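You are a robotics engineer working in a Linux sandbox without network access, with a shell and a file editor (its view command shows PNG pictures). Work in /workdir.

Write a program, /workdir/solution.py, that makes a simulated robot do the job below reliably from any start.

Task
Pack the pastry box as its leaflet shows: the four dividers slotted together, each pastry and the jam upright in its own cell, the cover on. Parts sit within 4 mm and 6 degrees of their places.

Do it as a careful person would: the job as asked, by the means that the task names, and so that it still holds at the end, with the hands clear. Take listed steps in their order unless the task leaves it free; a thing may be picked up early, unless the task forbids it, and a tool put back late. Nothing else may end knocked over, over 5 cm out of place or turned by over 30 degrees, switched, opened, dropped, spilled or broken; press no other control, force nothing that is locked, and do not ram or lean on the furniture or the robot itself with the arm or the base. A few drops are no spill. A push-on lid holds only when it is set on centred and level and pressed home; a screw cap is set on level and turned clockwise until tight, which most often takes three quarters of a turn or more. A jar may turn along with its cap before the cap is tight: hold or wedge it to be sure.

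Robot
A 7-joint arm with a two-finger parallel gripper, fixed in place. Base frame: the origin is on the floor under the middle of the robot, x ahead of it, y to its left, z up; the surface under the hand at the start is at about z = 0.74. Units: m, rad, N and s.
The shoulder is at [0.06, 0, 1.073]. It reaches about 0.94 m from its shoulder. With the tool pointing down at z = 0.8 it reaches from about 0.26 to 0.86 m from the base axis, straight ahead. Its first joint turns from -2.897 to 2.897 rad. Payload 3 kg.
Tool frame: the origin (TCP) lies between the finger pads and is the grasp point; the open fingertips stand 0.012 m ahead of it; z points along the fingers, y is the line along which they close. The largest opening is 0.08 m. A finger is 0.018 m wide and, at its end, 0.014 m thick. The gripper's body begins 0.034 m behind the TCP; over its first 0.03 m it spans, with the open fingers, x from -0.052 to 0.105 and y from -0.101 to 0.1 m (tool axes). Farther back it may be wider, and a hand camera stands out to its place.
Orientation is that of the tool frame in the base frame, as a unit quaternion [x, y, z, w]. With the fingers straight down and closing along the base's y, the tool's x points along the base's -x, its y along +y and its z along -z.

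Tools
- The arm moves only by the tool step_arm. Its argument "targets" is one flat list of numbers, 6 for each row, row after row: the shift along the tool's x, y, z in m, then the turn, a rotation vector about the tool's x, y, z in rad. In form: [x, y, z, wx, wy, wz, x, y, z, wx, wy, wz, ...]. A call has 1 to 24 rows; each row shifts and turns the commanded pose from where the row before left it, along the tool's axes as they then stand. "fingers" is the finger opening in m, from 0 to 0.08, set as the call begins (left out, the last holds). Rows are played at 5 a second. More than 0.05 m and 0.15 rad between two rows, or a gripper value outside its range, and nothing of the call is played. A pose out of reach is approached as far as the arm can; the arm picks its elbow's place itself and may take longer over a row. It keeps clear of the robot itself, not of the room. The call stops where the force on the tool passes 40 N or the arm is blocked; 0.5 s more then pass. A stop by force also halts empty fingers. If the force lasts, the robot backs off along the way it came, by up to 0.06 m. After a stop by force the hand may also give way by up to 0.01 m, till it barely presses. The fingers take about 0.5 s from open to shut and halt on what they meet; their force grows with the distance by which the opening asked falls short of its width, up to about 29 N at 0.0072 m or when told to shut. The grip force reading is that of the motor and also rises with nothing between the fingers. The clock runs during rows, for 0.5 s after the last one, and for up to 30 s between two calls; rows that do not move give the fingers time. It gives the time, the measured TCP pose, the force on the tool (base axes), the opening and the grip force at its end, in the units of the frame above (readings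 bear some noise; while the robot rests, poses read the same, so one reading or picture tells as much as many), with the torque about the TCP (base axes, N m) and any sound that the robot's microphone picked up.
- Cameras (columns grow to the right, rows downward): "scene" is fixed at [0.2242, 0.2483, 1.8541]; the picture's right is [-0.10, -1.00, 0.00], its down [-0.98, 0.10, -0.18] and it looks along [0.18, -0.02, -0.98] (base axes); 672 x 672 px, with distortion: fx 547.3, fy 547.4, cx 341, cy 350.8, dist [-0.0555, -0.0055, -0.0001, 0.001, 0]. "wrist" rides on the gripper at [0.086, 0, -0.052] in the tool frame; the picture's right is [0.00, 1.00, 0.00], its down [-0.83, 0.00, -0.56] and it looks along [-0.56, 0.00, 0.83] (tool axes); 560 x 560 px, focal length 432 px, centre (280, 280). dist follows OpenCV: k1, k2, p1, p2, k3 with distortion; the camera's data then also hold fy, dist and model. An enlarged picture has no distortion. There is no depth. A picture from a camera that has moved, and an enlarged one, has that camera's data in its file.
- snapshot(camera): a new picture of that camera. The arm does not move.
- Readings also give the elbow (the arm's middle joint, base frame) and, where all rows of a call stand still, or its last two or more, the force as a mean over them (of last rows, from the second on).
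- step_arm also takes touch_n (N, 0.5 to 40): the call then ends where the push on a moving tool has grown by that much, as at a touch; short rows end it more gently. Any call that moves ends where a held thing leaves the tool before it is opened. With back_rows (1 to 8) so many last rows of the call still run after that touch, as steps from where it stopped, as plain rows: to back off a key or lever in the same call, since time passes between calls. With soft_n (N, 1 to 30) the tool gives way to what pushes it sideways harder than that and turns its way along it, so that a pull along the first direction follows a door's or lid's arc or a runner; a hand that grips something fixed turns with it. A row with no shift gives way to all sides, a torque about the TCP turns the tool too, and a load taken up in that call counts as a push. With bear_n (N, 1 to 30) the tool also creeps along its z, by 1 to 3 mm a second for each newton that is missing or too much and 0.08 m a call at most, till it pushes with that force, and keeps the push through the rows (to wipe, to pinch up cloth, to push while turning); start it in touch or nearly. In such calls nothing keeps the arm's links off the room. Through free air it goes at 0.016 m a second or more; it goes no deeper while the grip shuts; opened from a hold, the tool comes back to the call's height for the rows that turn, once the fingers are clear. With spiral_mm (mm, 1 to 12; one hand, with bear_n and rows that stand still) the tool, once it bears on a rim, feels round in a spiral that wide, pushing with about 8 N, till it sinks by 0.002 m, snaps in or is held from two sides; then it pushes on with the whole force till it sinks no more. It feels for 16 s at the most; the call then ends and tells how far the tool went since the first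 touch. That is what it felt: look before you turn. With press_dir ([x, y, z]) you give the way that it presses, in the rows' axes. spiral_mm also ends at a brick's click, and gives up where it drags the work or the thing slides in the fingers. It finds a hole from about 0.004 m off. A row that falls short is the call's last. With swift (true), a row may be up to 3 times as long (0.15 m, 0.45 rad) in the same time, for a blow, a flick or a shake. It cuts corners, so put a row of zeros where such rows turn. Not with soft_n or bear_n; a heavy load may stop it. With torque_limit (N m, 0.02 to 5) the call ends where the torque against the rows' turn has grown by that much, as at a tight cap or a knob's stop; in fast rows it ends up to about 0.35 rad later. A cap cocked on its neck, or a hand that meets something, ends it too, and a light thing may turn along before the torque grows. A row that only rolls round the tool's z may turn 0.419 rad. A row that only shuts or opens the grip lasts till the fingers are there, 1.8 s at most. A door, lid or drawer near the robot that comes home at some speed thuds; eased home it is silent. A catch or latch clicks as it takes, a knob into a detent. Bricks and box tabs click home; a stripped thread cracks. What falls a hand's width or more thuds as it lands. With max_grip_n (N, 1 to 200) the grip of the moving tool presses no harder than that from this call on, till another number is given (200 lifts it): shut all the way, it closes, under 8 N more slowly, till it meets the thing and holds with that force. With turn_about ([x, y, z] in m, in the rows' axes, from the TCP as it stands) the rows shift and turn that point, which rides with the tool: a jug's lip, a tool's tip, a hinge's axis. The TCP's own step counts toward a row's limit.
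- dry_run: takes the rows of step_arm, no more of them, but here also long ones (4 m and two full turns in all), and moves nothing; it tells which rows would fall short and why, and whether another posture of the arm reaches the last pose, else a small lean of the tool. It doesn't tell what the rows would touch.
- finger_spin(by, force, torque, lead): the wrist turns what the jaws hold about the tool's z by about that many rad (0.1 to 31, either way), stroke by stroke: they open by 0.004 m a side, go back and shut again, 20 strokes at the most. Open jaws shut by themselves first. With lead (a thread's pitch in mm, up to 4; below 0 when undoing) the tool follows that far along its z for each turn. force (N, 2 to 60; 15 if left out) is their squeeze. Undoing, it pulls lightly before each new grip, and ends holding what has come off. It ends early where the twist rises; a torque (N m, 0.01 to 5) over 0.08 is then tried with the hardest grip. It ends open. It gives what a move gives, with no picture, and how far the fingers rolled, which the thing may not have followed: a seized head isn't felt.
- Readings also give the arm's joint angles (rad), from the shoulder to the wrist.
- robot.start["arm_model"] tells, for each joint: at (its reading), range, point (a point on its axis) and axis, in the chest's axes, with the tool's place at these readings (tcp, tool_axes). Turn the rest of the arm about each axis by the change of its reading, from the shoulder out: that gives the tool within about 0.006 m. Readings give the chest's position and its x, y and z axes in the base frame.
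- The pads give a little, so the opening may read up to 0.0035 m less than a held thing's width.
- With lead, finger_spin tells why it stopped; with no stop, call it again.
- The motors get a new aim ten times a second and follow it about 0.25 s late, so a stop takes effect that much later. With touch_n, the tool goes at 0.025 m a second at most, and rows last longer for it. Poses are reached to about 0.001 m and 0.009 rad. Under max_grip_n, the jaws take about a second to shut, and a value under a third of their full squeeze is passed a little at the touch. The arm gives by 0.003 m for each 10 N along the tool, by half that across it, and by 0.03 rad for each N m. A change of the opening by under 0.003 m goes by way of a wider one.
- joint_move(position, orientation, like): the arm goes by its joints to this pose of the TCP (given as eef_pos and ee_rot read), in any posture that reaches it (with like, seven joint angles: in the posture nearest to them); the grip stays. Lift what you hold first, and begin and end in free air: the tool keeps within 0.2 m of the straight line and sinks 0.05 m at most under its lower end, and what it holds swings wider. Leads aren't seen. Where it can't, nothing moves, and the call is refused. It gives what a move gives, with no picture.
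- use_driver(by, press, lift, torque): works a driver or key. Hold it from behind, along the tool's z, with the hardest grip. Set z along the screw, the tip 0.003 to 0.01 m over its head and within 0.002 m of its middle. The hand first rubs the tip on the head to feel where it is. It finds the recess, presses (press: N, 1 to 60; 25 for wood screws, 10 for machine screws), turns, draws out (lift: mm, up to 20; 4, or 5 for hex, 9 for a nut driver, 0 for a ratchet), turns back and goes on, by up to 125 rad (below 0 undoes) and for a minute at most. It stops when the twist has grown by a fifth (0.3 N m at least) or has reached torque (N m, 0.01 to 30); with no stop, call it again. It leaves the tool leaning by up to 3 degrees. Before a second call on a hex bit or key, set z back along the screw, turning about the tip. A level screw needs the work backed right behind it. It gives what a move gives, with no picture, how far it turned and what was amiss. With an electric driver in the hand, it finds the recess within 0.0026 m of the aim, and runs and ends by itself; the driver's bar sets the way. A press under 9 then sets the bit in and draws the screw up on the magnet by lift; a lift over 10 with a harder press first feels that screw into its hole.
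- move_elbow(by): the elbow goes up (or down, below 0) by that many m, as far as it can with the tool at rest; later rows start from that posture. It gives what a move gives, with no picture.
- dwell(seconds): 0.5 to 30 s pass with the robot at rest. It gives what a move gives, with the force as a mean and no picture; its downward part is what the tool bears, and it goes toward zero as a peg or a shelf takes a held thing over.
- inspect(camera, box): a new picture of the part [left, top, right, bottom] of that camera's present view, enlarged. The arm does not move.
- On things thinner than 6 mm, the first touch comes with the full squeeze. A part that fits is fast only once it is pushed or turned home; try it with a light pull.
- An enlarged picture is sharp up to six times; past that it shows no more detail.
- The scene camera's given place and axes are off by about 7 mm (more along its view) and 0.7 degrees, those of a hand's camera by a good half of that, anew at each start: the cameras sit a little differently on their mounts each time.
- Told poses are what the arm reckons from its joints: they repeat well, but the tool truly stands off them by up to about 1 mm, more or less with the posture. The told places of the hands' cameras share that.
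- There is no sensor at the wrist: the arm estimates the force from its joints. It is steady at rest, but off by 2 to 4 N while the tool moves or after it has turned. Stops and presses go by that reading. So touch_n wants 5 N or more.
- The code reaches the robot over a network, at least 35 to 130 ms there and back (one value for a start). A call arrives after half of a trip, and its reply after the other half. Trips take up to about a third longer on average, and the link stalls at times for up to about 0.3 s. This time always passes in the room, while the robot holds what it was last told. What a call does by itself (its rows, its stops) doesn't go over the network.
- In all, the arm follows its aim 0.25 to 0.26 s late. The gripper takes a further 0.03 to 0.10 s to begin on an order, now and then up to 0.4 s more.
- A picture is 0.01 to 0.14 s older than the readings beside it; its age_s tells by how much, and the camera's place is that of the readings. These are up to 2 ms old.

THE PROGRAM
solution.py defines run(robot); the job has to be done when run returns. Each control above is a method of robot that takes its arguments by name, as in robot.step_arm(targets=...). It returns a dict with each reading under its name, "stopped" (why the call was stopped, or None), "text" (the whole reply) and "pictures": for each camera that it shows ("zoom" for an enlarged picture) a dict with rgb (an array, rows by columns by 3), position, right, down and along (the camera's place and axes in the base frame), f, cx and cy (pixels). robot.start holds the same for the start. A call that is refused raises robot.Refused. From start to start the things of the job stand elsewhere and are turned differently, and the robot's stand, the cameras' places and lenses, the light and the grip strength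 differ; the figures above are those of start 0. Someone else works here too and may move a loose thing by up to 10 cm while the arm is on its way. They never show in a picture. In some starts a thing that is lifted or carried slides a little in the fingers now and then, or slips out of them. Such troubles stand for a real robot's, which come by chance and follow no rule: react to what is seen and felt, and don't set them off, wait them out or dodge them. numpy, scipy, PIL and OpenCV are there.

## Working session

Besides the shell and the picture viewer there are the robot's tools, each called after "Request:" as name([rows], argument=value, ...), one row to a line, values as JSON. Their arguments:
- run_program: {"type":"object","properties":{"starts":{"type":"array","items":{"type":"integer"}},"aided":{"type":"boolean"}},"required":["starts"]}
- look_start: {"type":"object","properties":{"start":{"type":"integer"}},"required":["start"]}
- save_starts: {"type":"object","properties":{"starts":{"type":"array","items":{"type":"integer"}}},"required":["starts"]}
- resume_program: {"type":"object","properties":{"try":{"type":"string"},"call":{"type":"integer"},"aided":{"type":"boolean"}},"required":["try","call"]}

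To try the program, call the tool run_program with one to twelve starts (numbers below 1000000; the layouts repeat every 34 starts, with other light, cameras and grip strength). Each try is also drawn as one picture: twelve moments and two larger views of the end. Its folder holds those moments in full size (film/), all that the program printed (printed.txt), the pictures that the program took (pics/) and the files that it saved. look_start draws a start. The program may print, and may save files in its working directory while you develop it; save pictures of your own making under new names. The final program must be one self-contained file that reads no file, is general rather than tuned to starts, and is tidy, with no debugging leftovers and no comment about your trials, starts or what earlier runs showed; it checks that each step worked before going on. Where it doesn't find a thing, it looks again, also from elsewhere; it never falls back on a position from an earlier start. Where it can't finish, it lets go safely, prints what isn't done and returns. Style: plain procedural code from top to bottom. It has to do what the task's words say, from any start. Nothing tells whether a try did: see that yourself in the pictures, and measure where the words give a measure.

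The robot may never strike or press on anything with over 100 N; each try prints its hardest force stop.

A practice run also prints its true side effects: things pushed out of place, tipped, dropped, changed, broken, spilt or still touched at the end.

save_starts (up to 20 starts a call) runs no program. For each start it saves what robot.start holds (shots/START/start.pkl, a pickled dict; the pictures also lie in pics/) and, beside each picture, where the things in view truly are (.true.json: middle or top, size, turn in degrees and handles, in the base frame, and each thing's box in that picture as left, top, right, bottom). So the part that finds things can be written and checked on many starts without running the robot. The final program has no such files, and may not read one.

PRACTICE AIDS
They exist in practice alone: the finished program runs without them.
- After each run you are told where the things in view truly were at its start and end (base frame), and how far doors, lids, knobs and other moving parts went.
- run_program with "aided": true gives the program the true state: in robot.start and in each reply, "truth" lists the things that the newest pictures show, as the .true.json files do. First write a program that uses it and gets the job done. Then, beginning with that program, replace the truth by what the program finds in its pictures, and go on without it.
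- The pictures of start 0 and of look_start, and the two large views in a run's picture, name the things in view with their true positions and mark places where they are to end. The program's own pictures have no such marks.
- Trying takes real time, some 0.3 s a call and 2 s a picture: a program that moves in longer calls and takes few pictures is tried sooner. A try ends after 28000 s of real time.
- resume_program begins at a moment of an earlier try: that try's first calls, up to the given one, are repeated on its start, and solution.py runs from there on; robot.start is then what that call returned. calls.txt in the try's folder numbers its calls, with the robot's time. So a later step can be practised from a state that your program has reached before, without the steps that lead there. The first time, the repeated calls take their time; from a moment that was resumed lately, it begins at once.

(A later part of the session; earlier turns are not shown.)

```bash
cd /workdir && wc -l src/*.py && cat dev/build.py && cat dev/hook.py
```

```text
   93 src/p1_geometry.py
  277 src/p2_models.py
  280 src/p3_vision.py
  313 src/p4_search.py
   72 src/p5_room.py
  274 src/p6_plans.py
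  168 src/p7_motion.py
  176 src/p8_scene.py
  396 src/p9_job.py
 2049 total
import glob,sys
s='\n\n'.join(open(f).read().rstrip('\n')+'\n' for f in sorted(glob.glob('/workdir/src/p*.py')))
if 'debug' in sys.argv: s+=open('/workdir/dev/hook.py').read()
if 'exp' in sys.argv: s+=open('/workdir/dev/xlib.py').read()
for a in sys.argv[1:]:
    if a.endswith('.py'): s+='\n'+open(a).read()
open('/workdir/solution.py','w').write(s); compile(s,'solution.py','exec'); print(len(s.split('\n')),'lines')


# ======== debug hook (development only) ========
import pickle, time, traceback, os
_NAMES={'pastry box':'box','box cover':'cover','pastry pan':'pan','leaflet':'leaflet','long divider':'long divider','short divider':'short divider','mini chocolate roll':'chocolate roll','mini cinnamon swirl':'swirl','mini croissant':'croissant','mini brioche':'brioche','mini jam pot':'jam'}
_D=SimpleNamespace(log=[],out=None,truth=[],job=None,t=0,n=0,depth=0,t0=time.time(),prev=[],fresh=None)
def _say(*a):
    _D.out.write('%3d %4.0f '%(_D.n,_D.t)+'  '*_D.depth+' '.join(str(x) for x in a)+'\n'); _D.out.flush()
def _r(v,k=1): return '['+' '.join('%.*f'%(k,x) for x in np.ravel(v))+']'
def _centre(t):
    h={'box':12.3,'cover':39,'pan':12.5,'chocolate roll':15.5,'swirl':15,'croissant':16,'brioche':19.5,'jam':21}.get(t.kind,0)
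    return apply(t.pose,h*MM*Z) if t.kind!='leaflet' else t.pose[:3,3]+unit(t.pose[:3,1]*(1,1,0))*.0965
def _err(t):
    T=[u for u in _D.truth or [] if _NAMES.get(u['name'])==t.kind]
    if not T: return ''
    c=_centre(t); u=min(T,key=lambda u:np.linalg.norm(c-u['centre'])); per=MODELS[t.kind].period
    if t.kind in('box','cover'): per=2*np.pi
    e=(c-u['centre'])*1000
    if t.kind=='leaflet': e[2]=0
    return 'err'+_r(e,0)+(' %.0fdeg'%np.degrees(wrap(bearing(t.pose[:3,0])-np.radians(u['yaw']),per)) if per else '')+(' tilt%d'%u['tilt'] if u['tilt']%180 else '')
def _th(t): return '%s@%s m%.2f s%.2f %s'%(t.kind[:5],_r(t.pose[:3,3]*1000,0),t.match,t.seen,_err(t))
class _Proxy:
    def __init__(s,robot):
        s._r=robot; s.start=robot.start; s.Refused=robot.Refused; _D.log.append(('start',{},s._slim(robot.start)))
    def _slim(s,r):
        r=dict(r); r['pictures']={k:dict(p,rgb=cv2.imencode('.png',p['rgb'])[1]) for k,p in r.get('pictures',{}).items()}; return r
    def __getattr__(s,name):
        def call(**k):
            r=getattr(s._r,name)(**k); _D.n+=1; _D.t=r.get('t',_D.t); _D.log.append((name,k,s._slim(r)))
            if r.get('stopped'): _say('STOP',r['stopped'][:70],_r(r.get('eef_pos',[]),4),_r(r.get('wrist_force',[])),r.get('finger_gap'))
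            if 'out of reach' in r.get('text','') and name!='move_elbow': _say('OUT',[l[:150] for l in r['text'].split('\n') if 'out of reach' in l],r['joint angles'])
            snd=[l for l in r.get('text','').split('\n') if 'sound' in l or 'heard' in l or 'thud' in l]
            if snd: _say('SOUND',snd)
            if r.get('truth'):
                _D.truth=r['truth']
                for u in r['truth']:
                    if u['name'] not in _NAMES: continue
                    same=[p for p in _D.prev if p['name']==u['name']]
                    p=min(same,key=lambda p:np.linalg.norm(np.array(p['centre'])-u['centre']),default=None)
                    d=np.linalg.norm(np.array(p['centre'])-u['centre']) if p else 9
                    if d>.0025:
                        if len(same)>=COUNTS[_NAMES[u['name']]]+(u['name']=='leaflet'):
                            h=_D.job.held if _D.job else None
                            if not(h and h.kind==_NAMES[u['name']]) and (d>.0045 and _D.fresh!=_NAMES[u['name']] or u['name']=='pastry box'): _say('TRUE',u['name'],'now',u['centre'],u['yaw'],u['tilt'],'nearest old %.0f mm'%(d*1000))
                        _D.prev.append(u)
            return r
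        return call
def _wrap(name,before=None,after=None,nest=True):
    f=globals()[name]
    def g(*a,**k):
        if a and hasattr(a[0],'things'): _D.job=a[0]
        if before: _say(name,before(*a,**k))
        t=time.time(); _D.depth+=nest
        try: r=f(*a,**k)
        finally: _D.depth-=nest
        if after: _say('=',name,after(r,*a,**k),'(%.0fs)'%(time.time()-t) if time.time()-t>4 else '')
        return r
    globals()[name]=g
def _plan(p):
    g=p.grip.pose; tip=apply(g,7*MM*Z); st=posture(p.thing.pose@g)
    return '%s u%.0f tip%.0f across%.0f lean%.0f spin%.1f r%.2f cost%.1f gap%.0f %s%s'%(_th(p.thing),tip[0]/MM,tip[2]/MM-5,np.degrees(bearing(g[:3,1]))%180,np.degrees(np.linalg.norm(st[4:])),st[3],st[1],p.cost,p.take.gap/MM,'' if is_upright(p.thing) else 'TUMBLED%.0f '%np.degrees(np.arccos(p.thing.pose[2,2])),'' if p.spot is None else 'PARK'+_r(p.spot[:2,3],3)+' t%.0f'%np.degrees(np.arccos(min(1,p.spot[2,2]))))
def _admit(job,guesses,least,f=admit):
    old=list(job.things); f(job,guesses,least)
    for t in job.things:
        if not any(t is o for o in old): _say('found',_th(t),'' if is_upright(t) or t.kind=='leaflet' else 'TUMBLED%.0f'%np.degrees(np.arccos(t.pose[2,2])))
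admit=_admit
def _refit(job,thing,views,reach=4*MM,f=refit):
    b=thing.pose; r=f(job,thing,views,reach)
    import inspect as _i
    who=_i.stack()[1].function
    if who!='refresh' or r is False or apart(b,thing.pose)[0]>2*MM: _say('refit',who,r,_th(thing),'moved %.1f %.1f'%(apart(b,thing.pose)[0]/MM,np.degrees(apart(b,thing.pose)[1])))
    return r
refit=_refit
def _check_hold(job,view,f=check_hold):
    r=f(job,view)
    if job.held.kind in PASTRIES: _say('hold',_th(job.held),'gap %.1f'%(job.reading['finger_gap']/MM),'CHANGED %.1f'%(r/MM) if r else '')
    return r
check_hold=_check_hold
def _route(job,goal,f=route):
    p=f(job,goal); room=min(room_on_way(job,t) for t in p)
    if room<0.004: _say('TIGHT route %.1f'%(room/MM))
    return p
route=_route
_wrap('calibrate',None,lambda r,job,box,views:'%d of %d table %.4f mount %s %s'%(r,len(views),job.table,_r((job.mount[:3,3]-MOUNT[:3,3])/MM),_th(box)))
_wrap('get_bearings',None,lambda r,job:'missing %s'%[k for k in COUNTS if missing(job,k)])
_wrap('fill',lambda job,p:'%d %s ---------- real %.0fs'%([q is p for q in job.places].index(True),p.kind,time.time()-_D.t0))
_wrap('find_missing',lambda job,k:'%s lost %s'%(k,[t.kind for t in job.lost]),lambda r,job,k:[k for k in COUNTS if missing(job,k)])
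_wrap('pick_up',lambda job,p,v:_plan(p),lambda r,job,p,v:'%s gap %.1f'%(r,job.reading['finger_gap']/MM))
for _n in ('lower','ease_in'): _wrap(_n,None,lambda r,job,lay:'%s drop %.1f off %s F %s'%(r,lay.drop/MM,_r((measured(job)[:3,3]-lay.tool[:3,3])/MM),_r(job.reading['wrist_force'])),False)
def _mis(job,t):
    for p in job.places:
        if occupant(job,p) is t:
            l=inverse(goal_of(job,p))@t.pose
            return 'misfit %.2f off %s %.1f'%(misfit(job,p),_r(l[:3,3]/MM),np.degrees(wrap(bearing(l[:3,0]),MODELS[t.kind].period or 1e-9)))
    return 'aside'
def way_out(job,f=way_out):
    r=f(job)
    if np.hypot(*r[:2])>MM: _say('WAYOUT',_r(r/MM))
    return r
_wrap('stand_up',None,lambda r,job,s:'%s gap %.1f %s'%(bool(job.held),job.reading['finger_gap']/MM,_th(job.held) if job.held else ''))
def line_up(job,tool,f=line_up):
    a=measured(job)[:2,3]-tool[:2,3]; n=_D.n; f(job,tool); _say('line_up',_D.n-n,_r(a/MM),_r((measured(job)[:2,3]-tool[:2,3])/MM))
def check_dividers(job,views,f=check_dividers):
    T=[t for t in contents(job) if t.kind in DIVIDERS]; f(job,views); _say('dividers',' '.join('%.2f/%.2f'%(t.match,t.seen) for t in T))
_wrap('set_down_here',lambda job:'')
_wrap('look_over_box',None,lambda r,job:' '.join('%.2f'%misfit(job,p) for p in job.places[:-1]))
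_wrap('check_laid',None,lambda r,job,t:'%s %s'%(_th(t),_mis(job,t)))
_f=let_go
def let_go(job,gap):
    _D.fresh=job.held.kind; return _f(job,gap)
_f2=fill
def fill(job,i):
    _D.fresh=None; return _f2(job,i)
_wrap('lose',lambda job,t:_th(t))
_wrap('put_away',lambda job:'held')
_wrap('side_step',None,lambda r,*a:bool(r))
def _verdict(T):
    B=[u for u in T if u['name']=='pastry box']
    if not B: B=[u for u in _D.prev if u['name']=='pastry box'][-1:]
    b=pose(np.r_[B[0]['centre'][:2],.74],turn(np.radians(B[0]['yaw'])*Z)); out=[]
    for p in places_in_box():
        g=b@p.pose; C=[u for u in (_D.last if p.kind!='cover' else T) if _NAMES.get(u['name'])==p.kind]
        g=(_D.lastbox if p.kind!='cover' else b)@p.pose
        if not C: out.append('%s?'%p.kind[:3]); continue
        u=min(C,key=lambda u:np.linalg.norm(u['centre'][:2]-g[:2,3])); per=MODELS[p.kind].period
        d=np.linalg.norm(u['centre'][:2]-g[:2,3])/MM; a=abs(np.degrees(wrap(np.radians(u['yaw'])-bearing(g[:3,0]),per))) if per else 0; tl=min(u['tilt'],180-u['tilt']) if p.kind in DIVIDERS else u['tilt']
        if d>2.6 or a>3.5 or tl>3: out.append('%s %.1fmm %.0fdeg t%d'%(p.kind[:3],d,a,tl))
    return out
def look_over_box(job,f=look_over_box):
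    f(job); _D.last=_D.truth; B=[u for u in _D.truth if u['name']=='pastry box']
    if B: _D.lastbox=pose(np.r_[B[0]['centre'][:2],.74],turn(np.radians(B[0]['yaw'])*Z))
_run=run
def run(robot):
    _D.out=open('debug.txt','w')
    try: _run(_Proxy(robot))
    except Exception: _say(traceback.format_exc()); print(traceback.format_exc()[-600:])
    finally:
        try: _say('TRUTH',_verdict(_D.truth))
        except Exception as e: _say('TRUTH ?',e)
        _say('END real %.0fs'%(time.time()-_D.t0))
        if type(robot).__name__!='Fake': pickle.dump(_D.log,open('calls.pkl','wb'))
```

```bash
cd /workdir && cat src/p1_geometry.py src/p2_models.py
```

```text
"""Packs the pastry box: long dividers, short dividers, three rows of pastries, cover.

Everything is found with the hand camera, by fitting models of the things to the edges in its
pictures. Lengths are in metres, but the models' tables are written in millimetres.
"""
import functools
import itertools
from types import SimpleNamespace

import cv2
import numpy as np
from scipy import ndimage
from scipy.spatial import ConvexHull
from scipy.spatial.transform import Rotation

MM = 0.001
X, Y, Z = np.eye(3)
CORNERS = np.array(list(itertools.product((-1, 1), repeat=3)))


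# ---------------------------------------------------------------- geometry

def turn(vector):
    return Rotation.from_rotvec(vector).as_matrix()


def turn_of(axes):
    return Rotation.from_matrix(axes).as_rotvec()


def pose(place=(0, 0, 0), axes=np.eye(3)):
    matrix = np.eye(4)
    matrix[:3, :3], matrix[:3, 3] = axes, place
    return matrix


def inverse(frame):
    return pose(-frame[:3, :3].T @ frame[:3, 3], frame[:3, :3].T)


def apply(frame, points):
    return np.asarray(points) @ frame[:3, :3].T + frame[:3, 3]


def shifted(frame, shift):
    return pose(frame[:3, 3] + shift, frame[:3, :3])


def turned_round(frame):
    return pose(frame[:3, 3], turn(np.pi * Z) @ frame[:3, :3])


def between(a, b, share):
    axes = turn(turn_of(a[:3, :3])) @ turn(share * turn_of(a[:3, :3].T @ b[:3, :3]))
    return pose(a[:3, 3] + share * (b[:3, 3] - a[:3, 3]), axes)


def unit(vectors):
    return vectors / np.maximum(np.linalg.norm(vectors, axis=-1, keepdims=True), 1e-12)


def wrap(angle, period=2 * np.pi):
    return (angle + period / 2) % period - period / 2


def bearing(vector):
    return np.arctan2(vector[1], vector[0])


def level(angle):
    return np.array([np.cos(angle), np.sin(angle), 0.0])


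def apart(a, b):
    """Distance and angle between two poses."""
    return np.linalg.norm(a[:3, 3] - b[:3, 3]), np.linalg.norm(turn_of(a[:3, :3].T @ b[:3, :3]))


def spread(a, b):
    """Distance between two poses as seen from above."""
    return np.linalg.norm(a[:2, 3] - b[:2, 3])


def swing(a, b):
    """The shortest turn that takes direction a to direction b."""
    axis = np.cross(a, b)
    return turn(unit(axis) * np.arctan2(np.linalg.norm(axis), a @ b))


def corners(frame, blocks):
    return apply(frame, (blocks[:, None, :3] + CORNERS * blocks[:, None, 3:]).reshape(-1, 3))


# ---------------------------------------------------------------- models of the things

# How brightness, redness and yellowness change across an edge, from the thing outward:
# three weights for the signed changes, three for changes either way.
GREEN, BRIGHT, DARK, BAKED, PLAIN = range(5)
CONTRASTS = np.array([[0.2, 1.0, 0.0, 0.0, 0.0, 0.0],
                      [-1.0, 0.0, 0.0, 0.0, 0.0, 0.0],
                      [1.0, 0.0, 0.0, 0.0, 0.0, 0.0],
                      [0.0, -1.0, -0.15, 0.3, 0.0, 0.0],
                      [0.0, 0.0, 0.0, 0.8, 0.8, 0.1]], np.float32)
IS_GREEN, IS_BROWN, IS_PALE = range(3)

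TABLE = 0.74
FLOOR = 3 * MM
INSIDE = np.array([93, 78]) * MM
CELL = np.array([63, 53, 0]) * MM
LARGE = ("leaflet", "box", "cover", "pan", "rack")
DIVIDERS = ("long divider", "short divider")
PASTRIES = ("croissant", "swirl", "chocolate roll", "brioche", "jam")
ROWS = (("croissant", "swirl", "chocolate roll"),
        ("brioche", "jam", "brioche"),
        ("chocolate roll", "swirl", "croissant"))
COUNTS = {"leaflet": 1, "box": 1, "cover": 1, "pan": 1, "rack": 1, "long divider": 2, "short divider": 2,
          "croissant": 2, "swirl": 2, "chocolate roll": 2, "brioche": 2, "jam": 1}

# How far a divider's slots are from its middle, and whether they open upward or downward in the box.
SLOTS = {"long divider": (31.5, 1), "short divider": (26.5, -1)}

# Spots of the print that are lighter than the spots half a turn from them.
PRINTS = {"box": [(x, 0, 3) for x in (-64.5, -54, -38, -10.5, 59.5, 70)] + [(17, 51, 3), (17, -53, 3)],
          "cover": [(x, -59, 49.3) for x in range(-30, 31, 2)] + [(x, -34, 49.3) for x in range(-64, 65, 4)]}

# A pastry's top and foot: the height, and the ranges of how deep its dark lines are, how red and how yellow it is.
FACES = {"croissant": [(27, (0.08, 0.45), (0.28, 0.75), (0.3, 3)), (0, (0.05, 0.3), (0.28, 0.75), (0.3, 3))],
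         "chocolate roll": [(29, (0.2, 3), (0.28, 0.75), (0.3, 3)), (0, (0.001, 0.1), (0.28, 0.75), (0.3, 3))],
         "swirl": [(29, (0.22, 3), (0.14, 0.5), (0.3, 3)), (0, (0.001, 0.08), (0.25, 0.6), (0.3, 3))],
         "brioche": [(28, (0.04, 0.35), (0.42, 0.85), (0.3, 3)), (0, (0.001, 0.2), (0.42, 0.85), (0.3, 3))],
         "jam": [(42, (0.001, 0.05), (-0.12, 0.45), (0.3, 3)), (0, (0.001, 0.14), (0.55, 3), (-1, 0.6))]}


def edge(a, b, out, contrast, step=7):
    """Rows of (point, tangent, outward direction, contrast) along a straight edge."""
    a, b = np.array(a, float), np.array(b, float)
    count = max(1, round(np.linalg.norm(b - a) / step))
    return [np.r_[(a + (b - a) * (i + 0.5) / count) * MM, unit(b - a), out, contrast]
            for i in range(count)]


def outline(x, y, z, contrast, corner=0, side=1, step=7):
    """The four edges of a level rectangle with these half sizes."""
    rows = []
    for s in (-1, 1):
        rows += edge((s * x, corner - y, z), (s * x, y - corner, z), side * s * X, contrast, step)
        rows += edge((corner - x, s * y, z), (x - corner, s * y, z), side * s * Y, contrast, step)
    return rows


def curve(points, contrast, side=1):
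    """Edge rows along a chain of points; outward is to its right, seen from above."""
    points = np.array(points, float)
    return [edge(a, b, side * unit(np.cross(b - a, Z)), contrast, 1e3)[0]
            for a, b in zip(points, points[1:])]


def ring(radius, z, count=32):
    return [radius * level(a) + z * Z for a in np.linspace(0, 2 * np.pi, count + 1)]


def slice_across(x, middle, width, height, slant=0):
    """A cross section of a rolled pastry: round above, flattened below."""
    angles = np.linspace(0, 2 * np.pi, 24, endpoint=False)
    rise = np.where(np.sin(angles) > 0, 0.62, 0.48) * np.sin(angles)
    across = width * np.cos(angles)
    return np.c_[x + slant * across, middle + across, height * np.maximum(0.38 + rise, 0)]


def patch(xs, ys, z, colour, weight):
    """Rows of (point, colour, weight) over an area that has this colour, or lacks it."""
    return [(x * MM, y * MM, z * MM, colour, weight / (len(xs) * len(ys))) for x in xs for y in ys]


def baked(x, y, z):
    """A brown top of these half sizes, with nothing brown close around it."""
    inside = [(k * x * np.cos(a) * MM, k * y * np.sin(a) * MM, z * MM, IS_BROWN, 0.6 / 16)
              for k in (0.3, 0.7) for a in np.arange(8) * np.pi / 4]
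    return inside + [((x + 14) * np.cos(a) * MM, (y + 14) * np.sin(a) * MM, z * MM, IS_BROWN, -0.4 / 12)
                     for a in np.arange(12) * np.pi / 6]


def model(blocks, edges=(), patches=(), lumps=(), rests=(np.eye(4),), period=np.pi, slack=0.4):
    """Blocks (middle, half size) fill a thing's room; lumps are convex pieces of its outline."""
    blocks = np.array(blocks, float) * MM
    return SimpleNamespace(blocks=blocks, edges=np.array(edges).reshape(-1, 10),
                           patches=np.array(patches).reshape(-1, 5),
                           lumps=[(np.vstack(points) * MM, contrast) for points, contrast in lumps],
                           rests=rests, period=period, slack=slack * MM,
                           size=np.max(np.abs(blocks[:, :2]) + blocks[:, 3:5]))


def box_model():
    edges = outline(96, 81, 24.5, BRIGHT, 3) + outline(93, 78, 24.5, BRIGHT, 3, -1)
    edges += outline(102, 87, 1.8, GREEN, 3)
    blocks = [(0, 0, 1, 102, 87, 1)]
    for s in (-1, 1):
        blocks += [(s * 94.5, 0, 12.35, 1.5, 81, 12.35), (0, s * 79.5, 12.35, 96, 1.5, 12.35)]
        for e in (-1, 1):
            edges += edge((s * 31.5 + e * 0.8, -76, 3), (s * 31.5 + e * 0.8, 76, 3), e * X, DARK)
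            edges += edge((-90, s * 26.5 + e * 0.8, 3), (90, s * 26.5 + e * 0.8, 3), e * Y, DARK)
    patches = patch((-63, 0, 63), (-67, -39, -13, 13, 39, 67), 3, IS_PALE, 0.3)
    return model(blocks, edges, patches)


def cover_model():
    edges = outline(100, 85, 49.3, GREEN, 3) + outline(100, 85, 0, GREEN, 3, step=14)
    edges += outline(90, 75, 49.3, BRIGHT, 10) + outline(88, 73, 49.3, BRIGHT, 10, -1)
    for x, y in itertools.product((-100, 100), (-85, 85)):
        edges += edge((x, y, 3), (x, y, 46), (x / 100, y / 85, 0), GREEN)
    patches = patch((-75, -50, 50, 75), (-62, -15, 15, 62), 49.3, IS_GREEN, 0.6)
    return model([(0, 0, 24.6, 100, 85, 24.6), (0, 0, 63.6, 40, 2.5, 14.4)], edges, patches)


def pan_model():
    edges = outline(121.7, 134.7, 23.3, PLAIN, 25) + outline(117.5, 130.5, 24, BRIGHT, 25, -1)
    edges += outline(107.5, 120.5, 1.5, PLAIN, 20, step=14)
    blocks = []
    for s in (-1, 1):
        for x, z, wide, high in ((119.7, 22, 2.2, 1.5), (116.2, 16, 2.2, 5), (111.8, 6.5, 2.5, 5)):
            blocks += [(s * x, 0, z, wide, x + 1, high), (0, s * (x + 13), z, x - 12, wide, high)]
        blocks += [(s * 111.5, e * 124.5, 17, 5.5, 5.5, 7) for e in (-1, 1)]
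    return model(blocks, edges, slack=0.8)


def rack_model():
    edges, blocks = [], [(0, 0, 1, 68, 62, 1)]
    for s in (-1, 1):
        edges += edge((-55, s * 62, 1.5), (55, s * 62, 1.5), s * Y, BAKED)
        for low, high in ((-62, -47), (-43, -17), (-13, 13), (17, 43), (47, 62)):
            blocks.append((s * 62, (low + high) / 2, 4, 6, (high - low) / 2, 4))
            edges += edge((s * 68, low, 8), (s * 68, high, 8), s * X, PLAIN, 5)
            edges += edge((s * 56, low, 8), (s * 56, high, 8), -s * X, PLAIN, 5)
            edges += edge((s * 56, low, 8), (s * 68, low, 8), -Y, PLAIN)
            edges += edge((s * 56, high, 8), (s * 68, high, 8), Y, PLAIN)
    patches = patch((-62, -20, 20, 62), (-56, -30, 0, 30, 56), 4, IS_BROWN, 0.7)
    patches += patch((-40, 0, 40), (-70, 70), 4, IS_BROWN, -0.2)
    patches += patch((-77, 77), (-30, 0, 30), 4, IS_BROWN, -0.2)
    return model(blocks, edges, patches, slack=0.6)


def leaflet_model():
    """The board's own frame: the middle of its foot, with y running up its face."""
    edges = edge((-205, 0, 0), (205, 0, 0), -Y, BRIGHT)
    for s in (-1, 1):
        edges += edge((s * 210, 5, 0), (s * 210, 290, 0), s * X, BRIGHT)
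    patches = patch((-190, -160, -20, 20, 170, 190), (15, 30), 0, IS_PALE, 0.3)
    patches += patch((-115, -100, -85, 80, 100, 120), (35, 50), 0, IS_GREEN, 0.6)
    patches += patch((-180, -20, 20, 180), (35, 50), 0, IS_GREEN, -0.6)
    return model([(0, 155, -12, 210, 155, 12)], edges, patches,
                 rests=[pose(axes=turn(np.radians(60) * X))], period=2 * np.pi, slack=0.8)


def divider_model(half, slot, slotted):
    """Its frame is at its middle, upright as in the box."""
    edges = []
    for s, e in itertools.product((-1, 1), (-1, 1)):
        spans = [(3 - half, half - 3)]
        if e == slotted:
            spans = [(3 - half, -slot - 4), (4 - slot, slot - 4), (slot + 4, half - 3)]
        for low, high in spans:
            edges += edge((low, s * 1.5, e * 10), (high, s * 1.5, e * 10), s * Y + e * Z, PLAIN)
        edges += edge((e * half, s * 1.5, -6), (e * half, s * 1.5, 9), e * X + s * Y, PLAIN, 3)
        edges += (5 - 2 * s) * edge((e * half, -1.5, s * 10), (e * half, 1.5, s * 10), e * X + s * Z, PLAIN)
        for side in (-1, 1):
            x = e * slot + side * 1.7
            edges += edge((x, s * 1.5, slotted), (x, s * 1.5, slotted * 7), s * Y - side * X, PLAIN, 3)
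        if slotted > 0:
            x = e * slot + s * 3.5
            edges += 2 * edge((x, -1.5, 10), (x, 1.5, 10), Z - s * X, PLAIN)
    patches = patch(np.linspace(12 - half, half - 12, 14), [0], 9, IS_BROWN, 0.5)
    patches += patch((3 - half, 7 - half, half - 7, half - 3), [0], 9, IS_BROWN, 0.4)
    patches += patch((-half - 9, -half - 4, half + 4, half + 9), [0], 9, IS_BROWN, -0.35)
    rests = [pose(10 * MM * Z), pose(1.5 * MM * Z, turn(np.pi / 2 * X))]
    return model([(0, 0, 0, half, 1.5, 10)], edges, patches, rests=rests)


def croissant_model():
    bands = ((6.1, 0.07, 0, 18.7, 31.2, 1), (11.3, 0.08, 0.5, 15.1, 26.5, 1.08), (16.5, 0.14, 1.6, 11.7, 20, 1.11),
             (20, 0.16, 3, 8.2, 16.3, 1.18), (23.5, 0.05, 4.8, 5.3, 10.8, 1.25), (27, 0, 7.3, 1.6, 5.3, 2.4))
    lumps, edges, near, lean = [], [], 0, 0
    for far, slant, middle, width, height, taper in bands:
        outer = slice_across(far, middle, width, height, slant)
        inner = slice_across(near, middle - 0.3 * (taper - 1) * width, taper * width, taper * height, lean)
        for s in (-1, 1):
            lumps.append(([inner * (s, 1, 1), outer * (s, 1, 1)], BAKED))
            edges += curve(outer[1:12] * (s, 1, 1), PLAIN) if far < 21 else []
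        near, lean = far, slant
    blocks = [(0, 0, 12, 7, 17, 12), (0, 0, 15, 7, 10, 15), (0, 1, 9, 16, 11, 9), (0, 5, 4, 25, 5, 4)]
    return model(blocks, edges, baked(23, 17, 18), lumps, period=2 * np.pi, slack=0.75)


def roll_model():
    sections = ((0, 1), (10, 0.99), (17, 0.94), (21, 0.85), (23.7, 0.62))
    lumps = [([slice_across(s * x, 0, 18.8 * k, 31 * k) + 13 * (1 - k) * Z
               for x, k in sections for s in (-1, 1)], BAKED)]
    edges = []
    for x, side in itertools.product((-11.7, 0, 11.7), (-1, 1)):
        stripe = slice_across(x + side * 1.0, 0, 19.1, 31.3)[3:10]
        edges += 2 * curve(stripe + 0.1 * stripe[:, 1:2] * X, DARK, -side)
    blocks = [(0, 0, 11, 22, 16.5, 11), (0, 0, 14.5, 20, 9, 14.5)]
    return model(blocks, edges, baked(24, 19, 18), lumps, slack=0.9)


def round_blocks(radius, low, high):
    return [(0, 0, (low + high) / 2, radius * a, radius * b, (high - low) / 2)
            for a, b in ((0.9, 0.44), (0.71, 0.71), (0.44, 0.9))]


def swirl_model():
    lumps = [([ring(r, z) for r, z in ((19, 0), (20.7, 5), (21, 15), (20.3, 26.5), (18, 29))], BAKED)]
    return model(round_blocks(21, 0, 28), curve(ring(19.5, 28.5, 24), PLAIN), baked(21, 21, 18), lumps, period=0, slack=0.9)


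def brioche_model():
    body = ((16.5, 0), (20.2, 13), (19.6, 17), (17, 21.5), (12.5, 25), (7, 27))
    knob = [ring(9.1 * np.cos(a), 30.8 + 8.2 * np.sin(a), 20) for a in np.linspace(-0.8, 1.4, 7)]
    lumps = [([ring(r, z) for r, z in body], BAKED), (knob, BAKED)]
    edges = curve(ring(19.8, 14.5, 24), BAKED)
    return model(round_blocks(20, 0, 17) + round_blocks(9, 17, 37), edges, baked(20, 20, 18), lumps,
                 period=0, slack=0.9)


def jam_model():
    lumps = [([ring(19, 0), ring(20, 2), ring(20, 30)], PLAIN),
             ([ring(19.5, 33), ring(19.5, 41), ring(18.6, 42)], PLAIN)]
    edges = curve(ring(19, 41.9, 24), PLAIN) + curve(ring(19.6, 33, 24), PLAIN)
    return model(round_blocks(20, 0, 41.5), edges, lumps=lumps, period=0, slack=0.7)


MODELS = {"box": box_model(), "cover": cover_model(), "pan": pan_model(), "rack": rack_model(),
          "leaflet": leaflet_model(),
          "long divider": divider_model(92, *SLOTS["long divider"]),
          "short divider": divider_model(77, *SLOTS["short divider"]),
          "croissant": croissant_model(), "chocolate roll": roll_model(), "swirl": swirl_model(),
          "brioche": brioche_model(), "jam": jam_model()}


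@functools.cache
def crust(kind):
    """Points all over the surface of a pastry."""
    faces = np.vstack([points[ConvexHull(points).simplices] for points, _ in MODELS[kind].lumps])
    shares = np.array([share for share in itertools.product(range(13), repeat=3) if sum(share) == 12]) / 12
    points = (shares @ faces).reshape(-1, 3)
    return points[np.unique(np.rint(points / (2.2 * MM)), axis=0, return_index=True)[1]]


def new_thing(kind, where):
    """The tag, which comes first, makes two things equal only if they are the same."""
    return SimpleNamespace(tag=object(), kind=kind, pose=where, match=0.0, seen=0.0, studied=False,
                           origin=None, spoilt=[])


def is_upright(thing):
    return thing.pose[2, 2] > 0.97


def is_flat(thing):
    return thing.kind in DIVIDERS and abs(thing.pose[2, 1]) > 0.9


def finger_blocks(gap):
    blocks = []
    for s in (-1, 1):
        blocks += [(0, s * (gap / 2 + 7 * MM), 1.5 * MM, 9 * MM, 7 * MM, 10.5 * MM),
                   (0, s * (gap / 2 + 12 * MM), -13 * MM, 10 * MM, 8 * MM, 5 * MM),
                   (0, s * (gap / 2 + 17 * MM), -29 * MM, 10.5 * MM, 9.5 * MM, 11 * MM)]
    return np.array(blocks)
```

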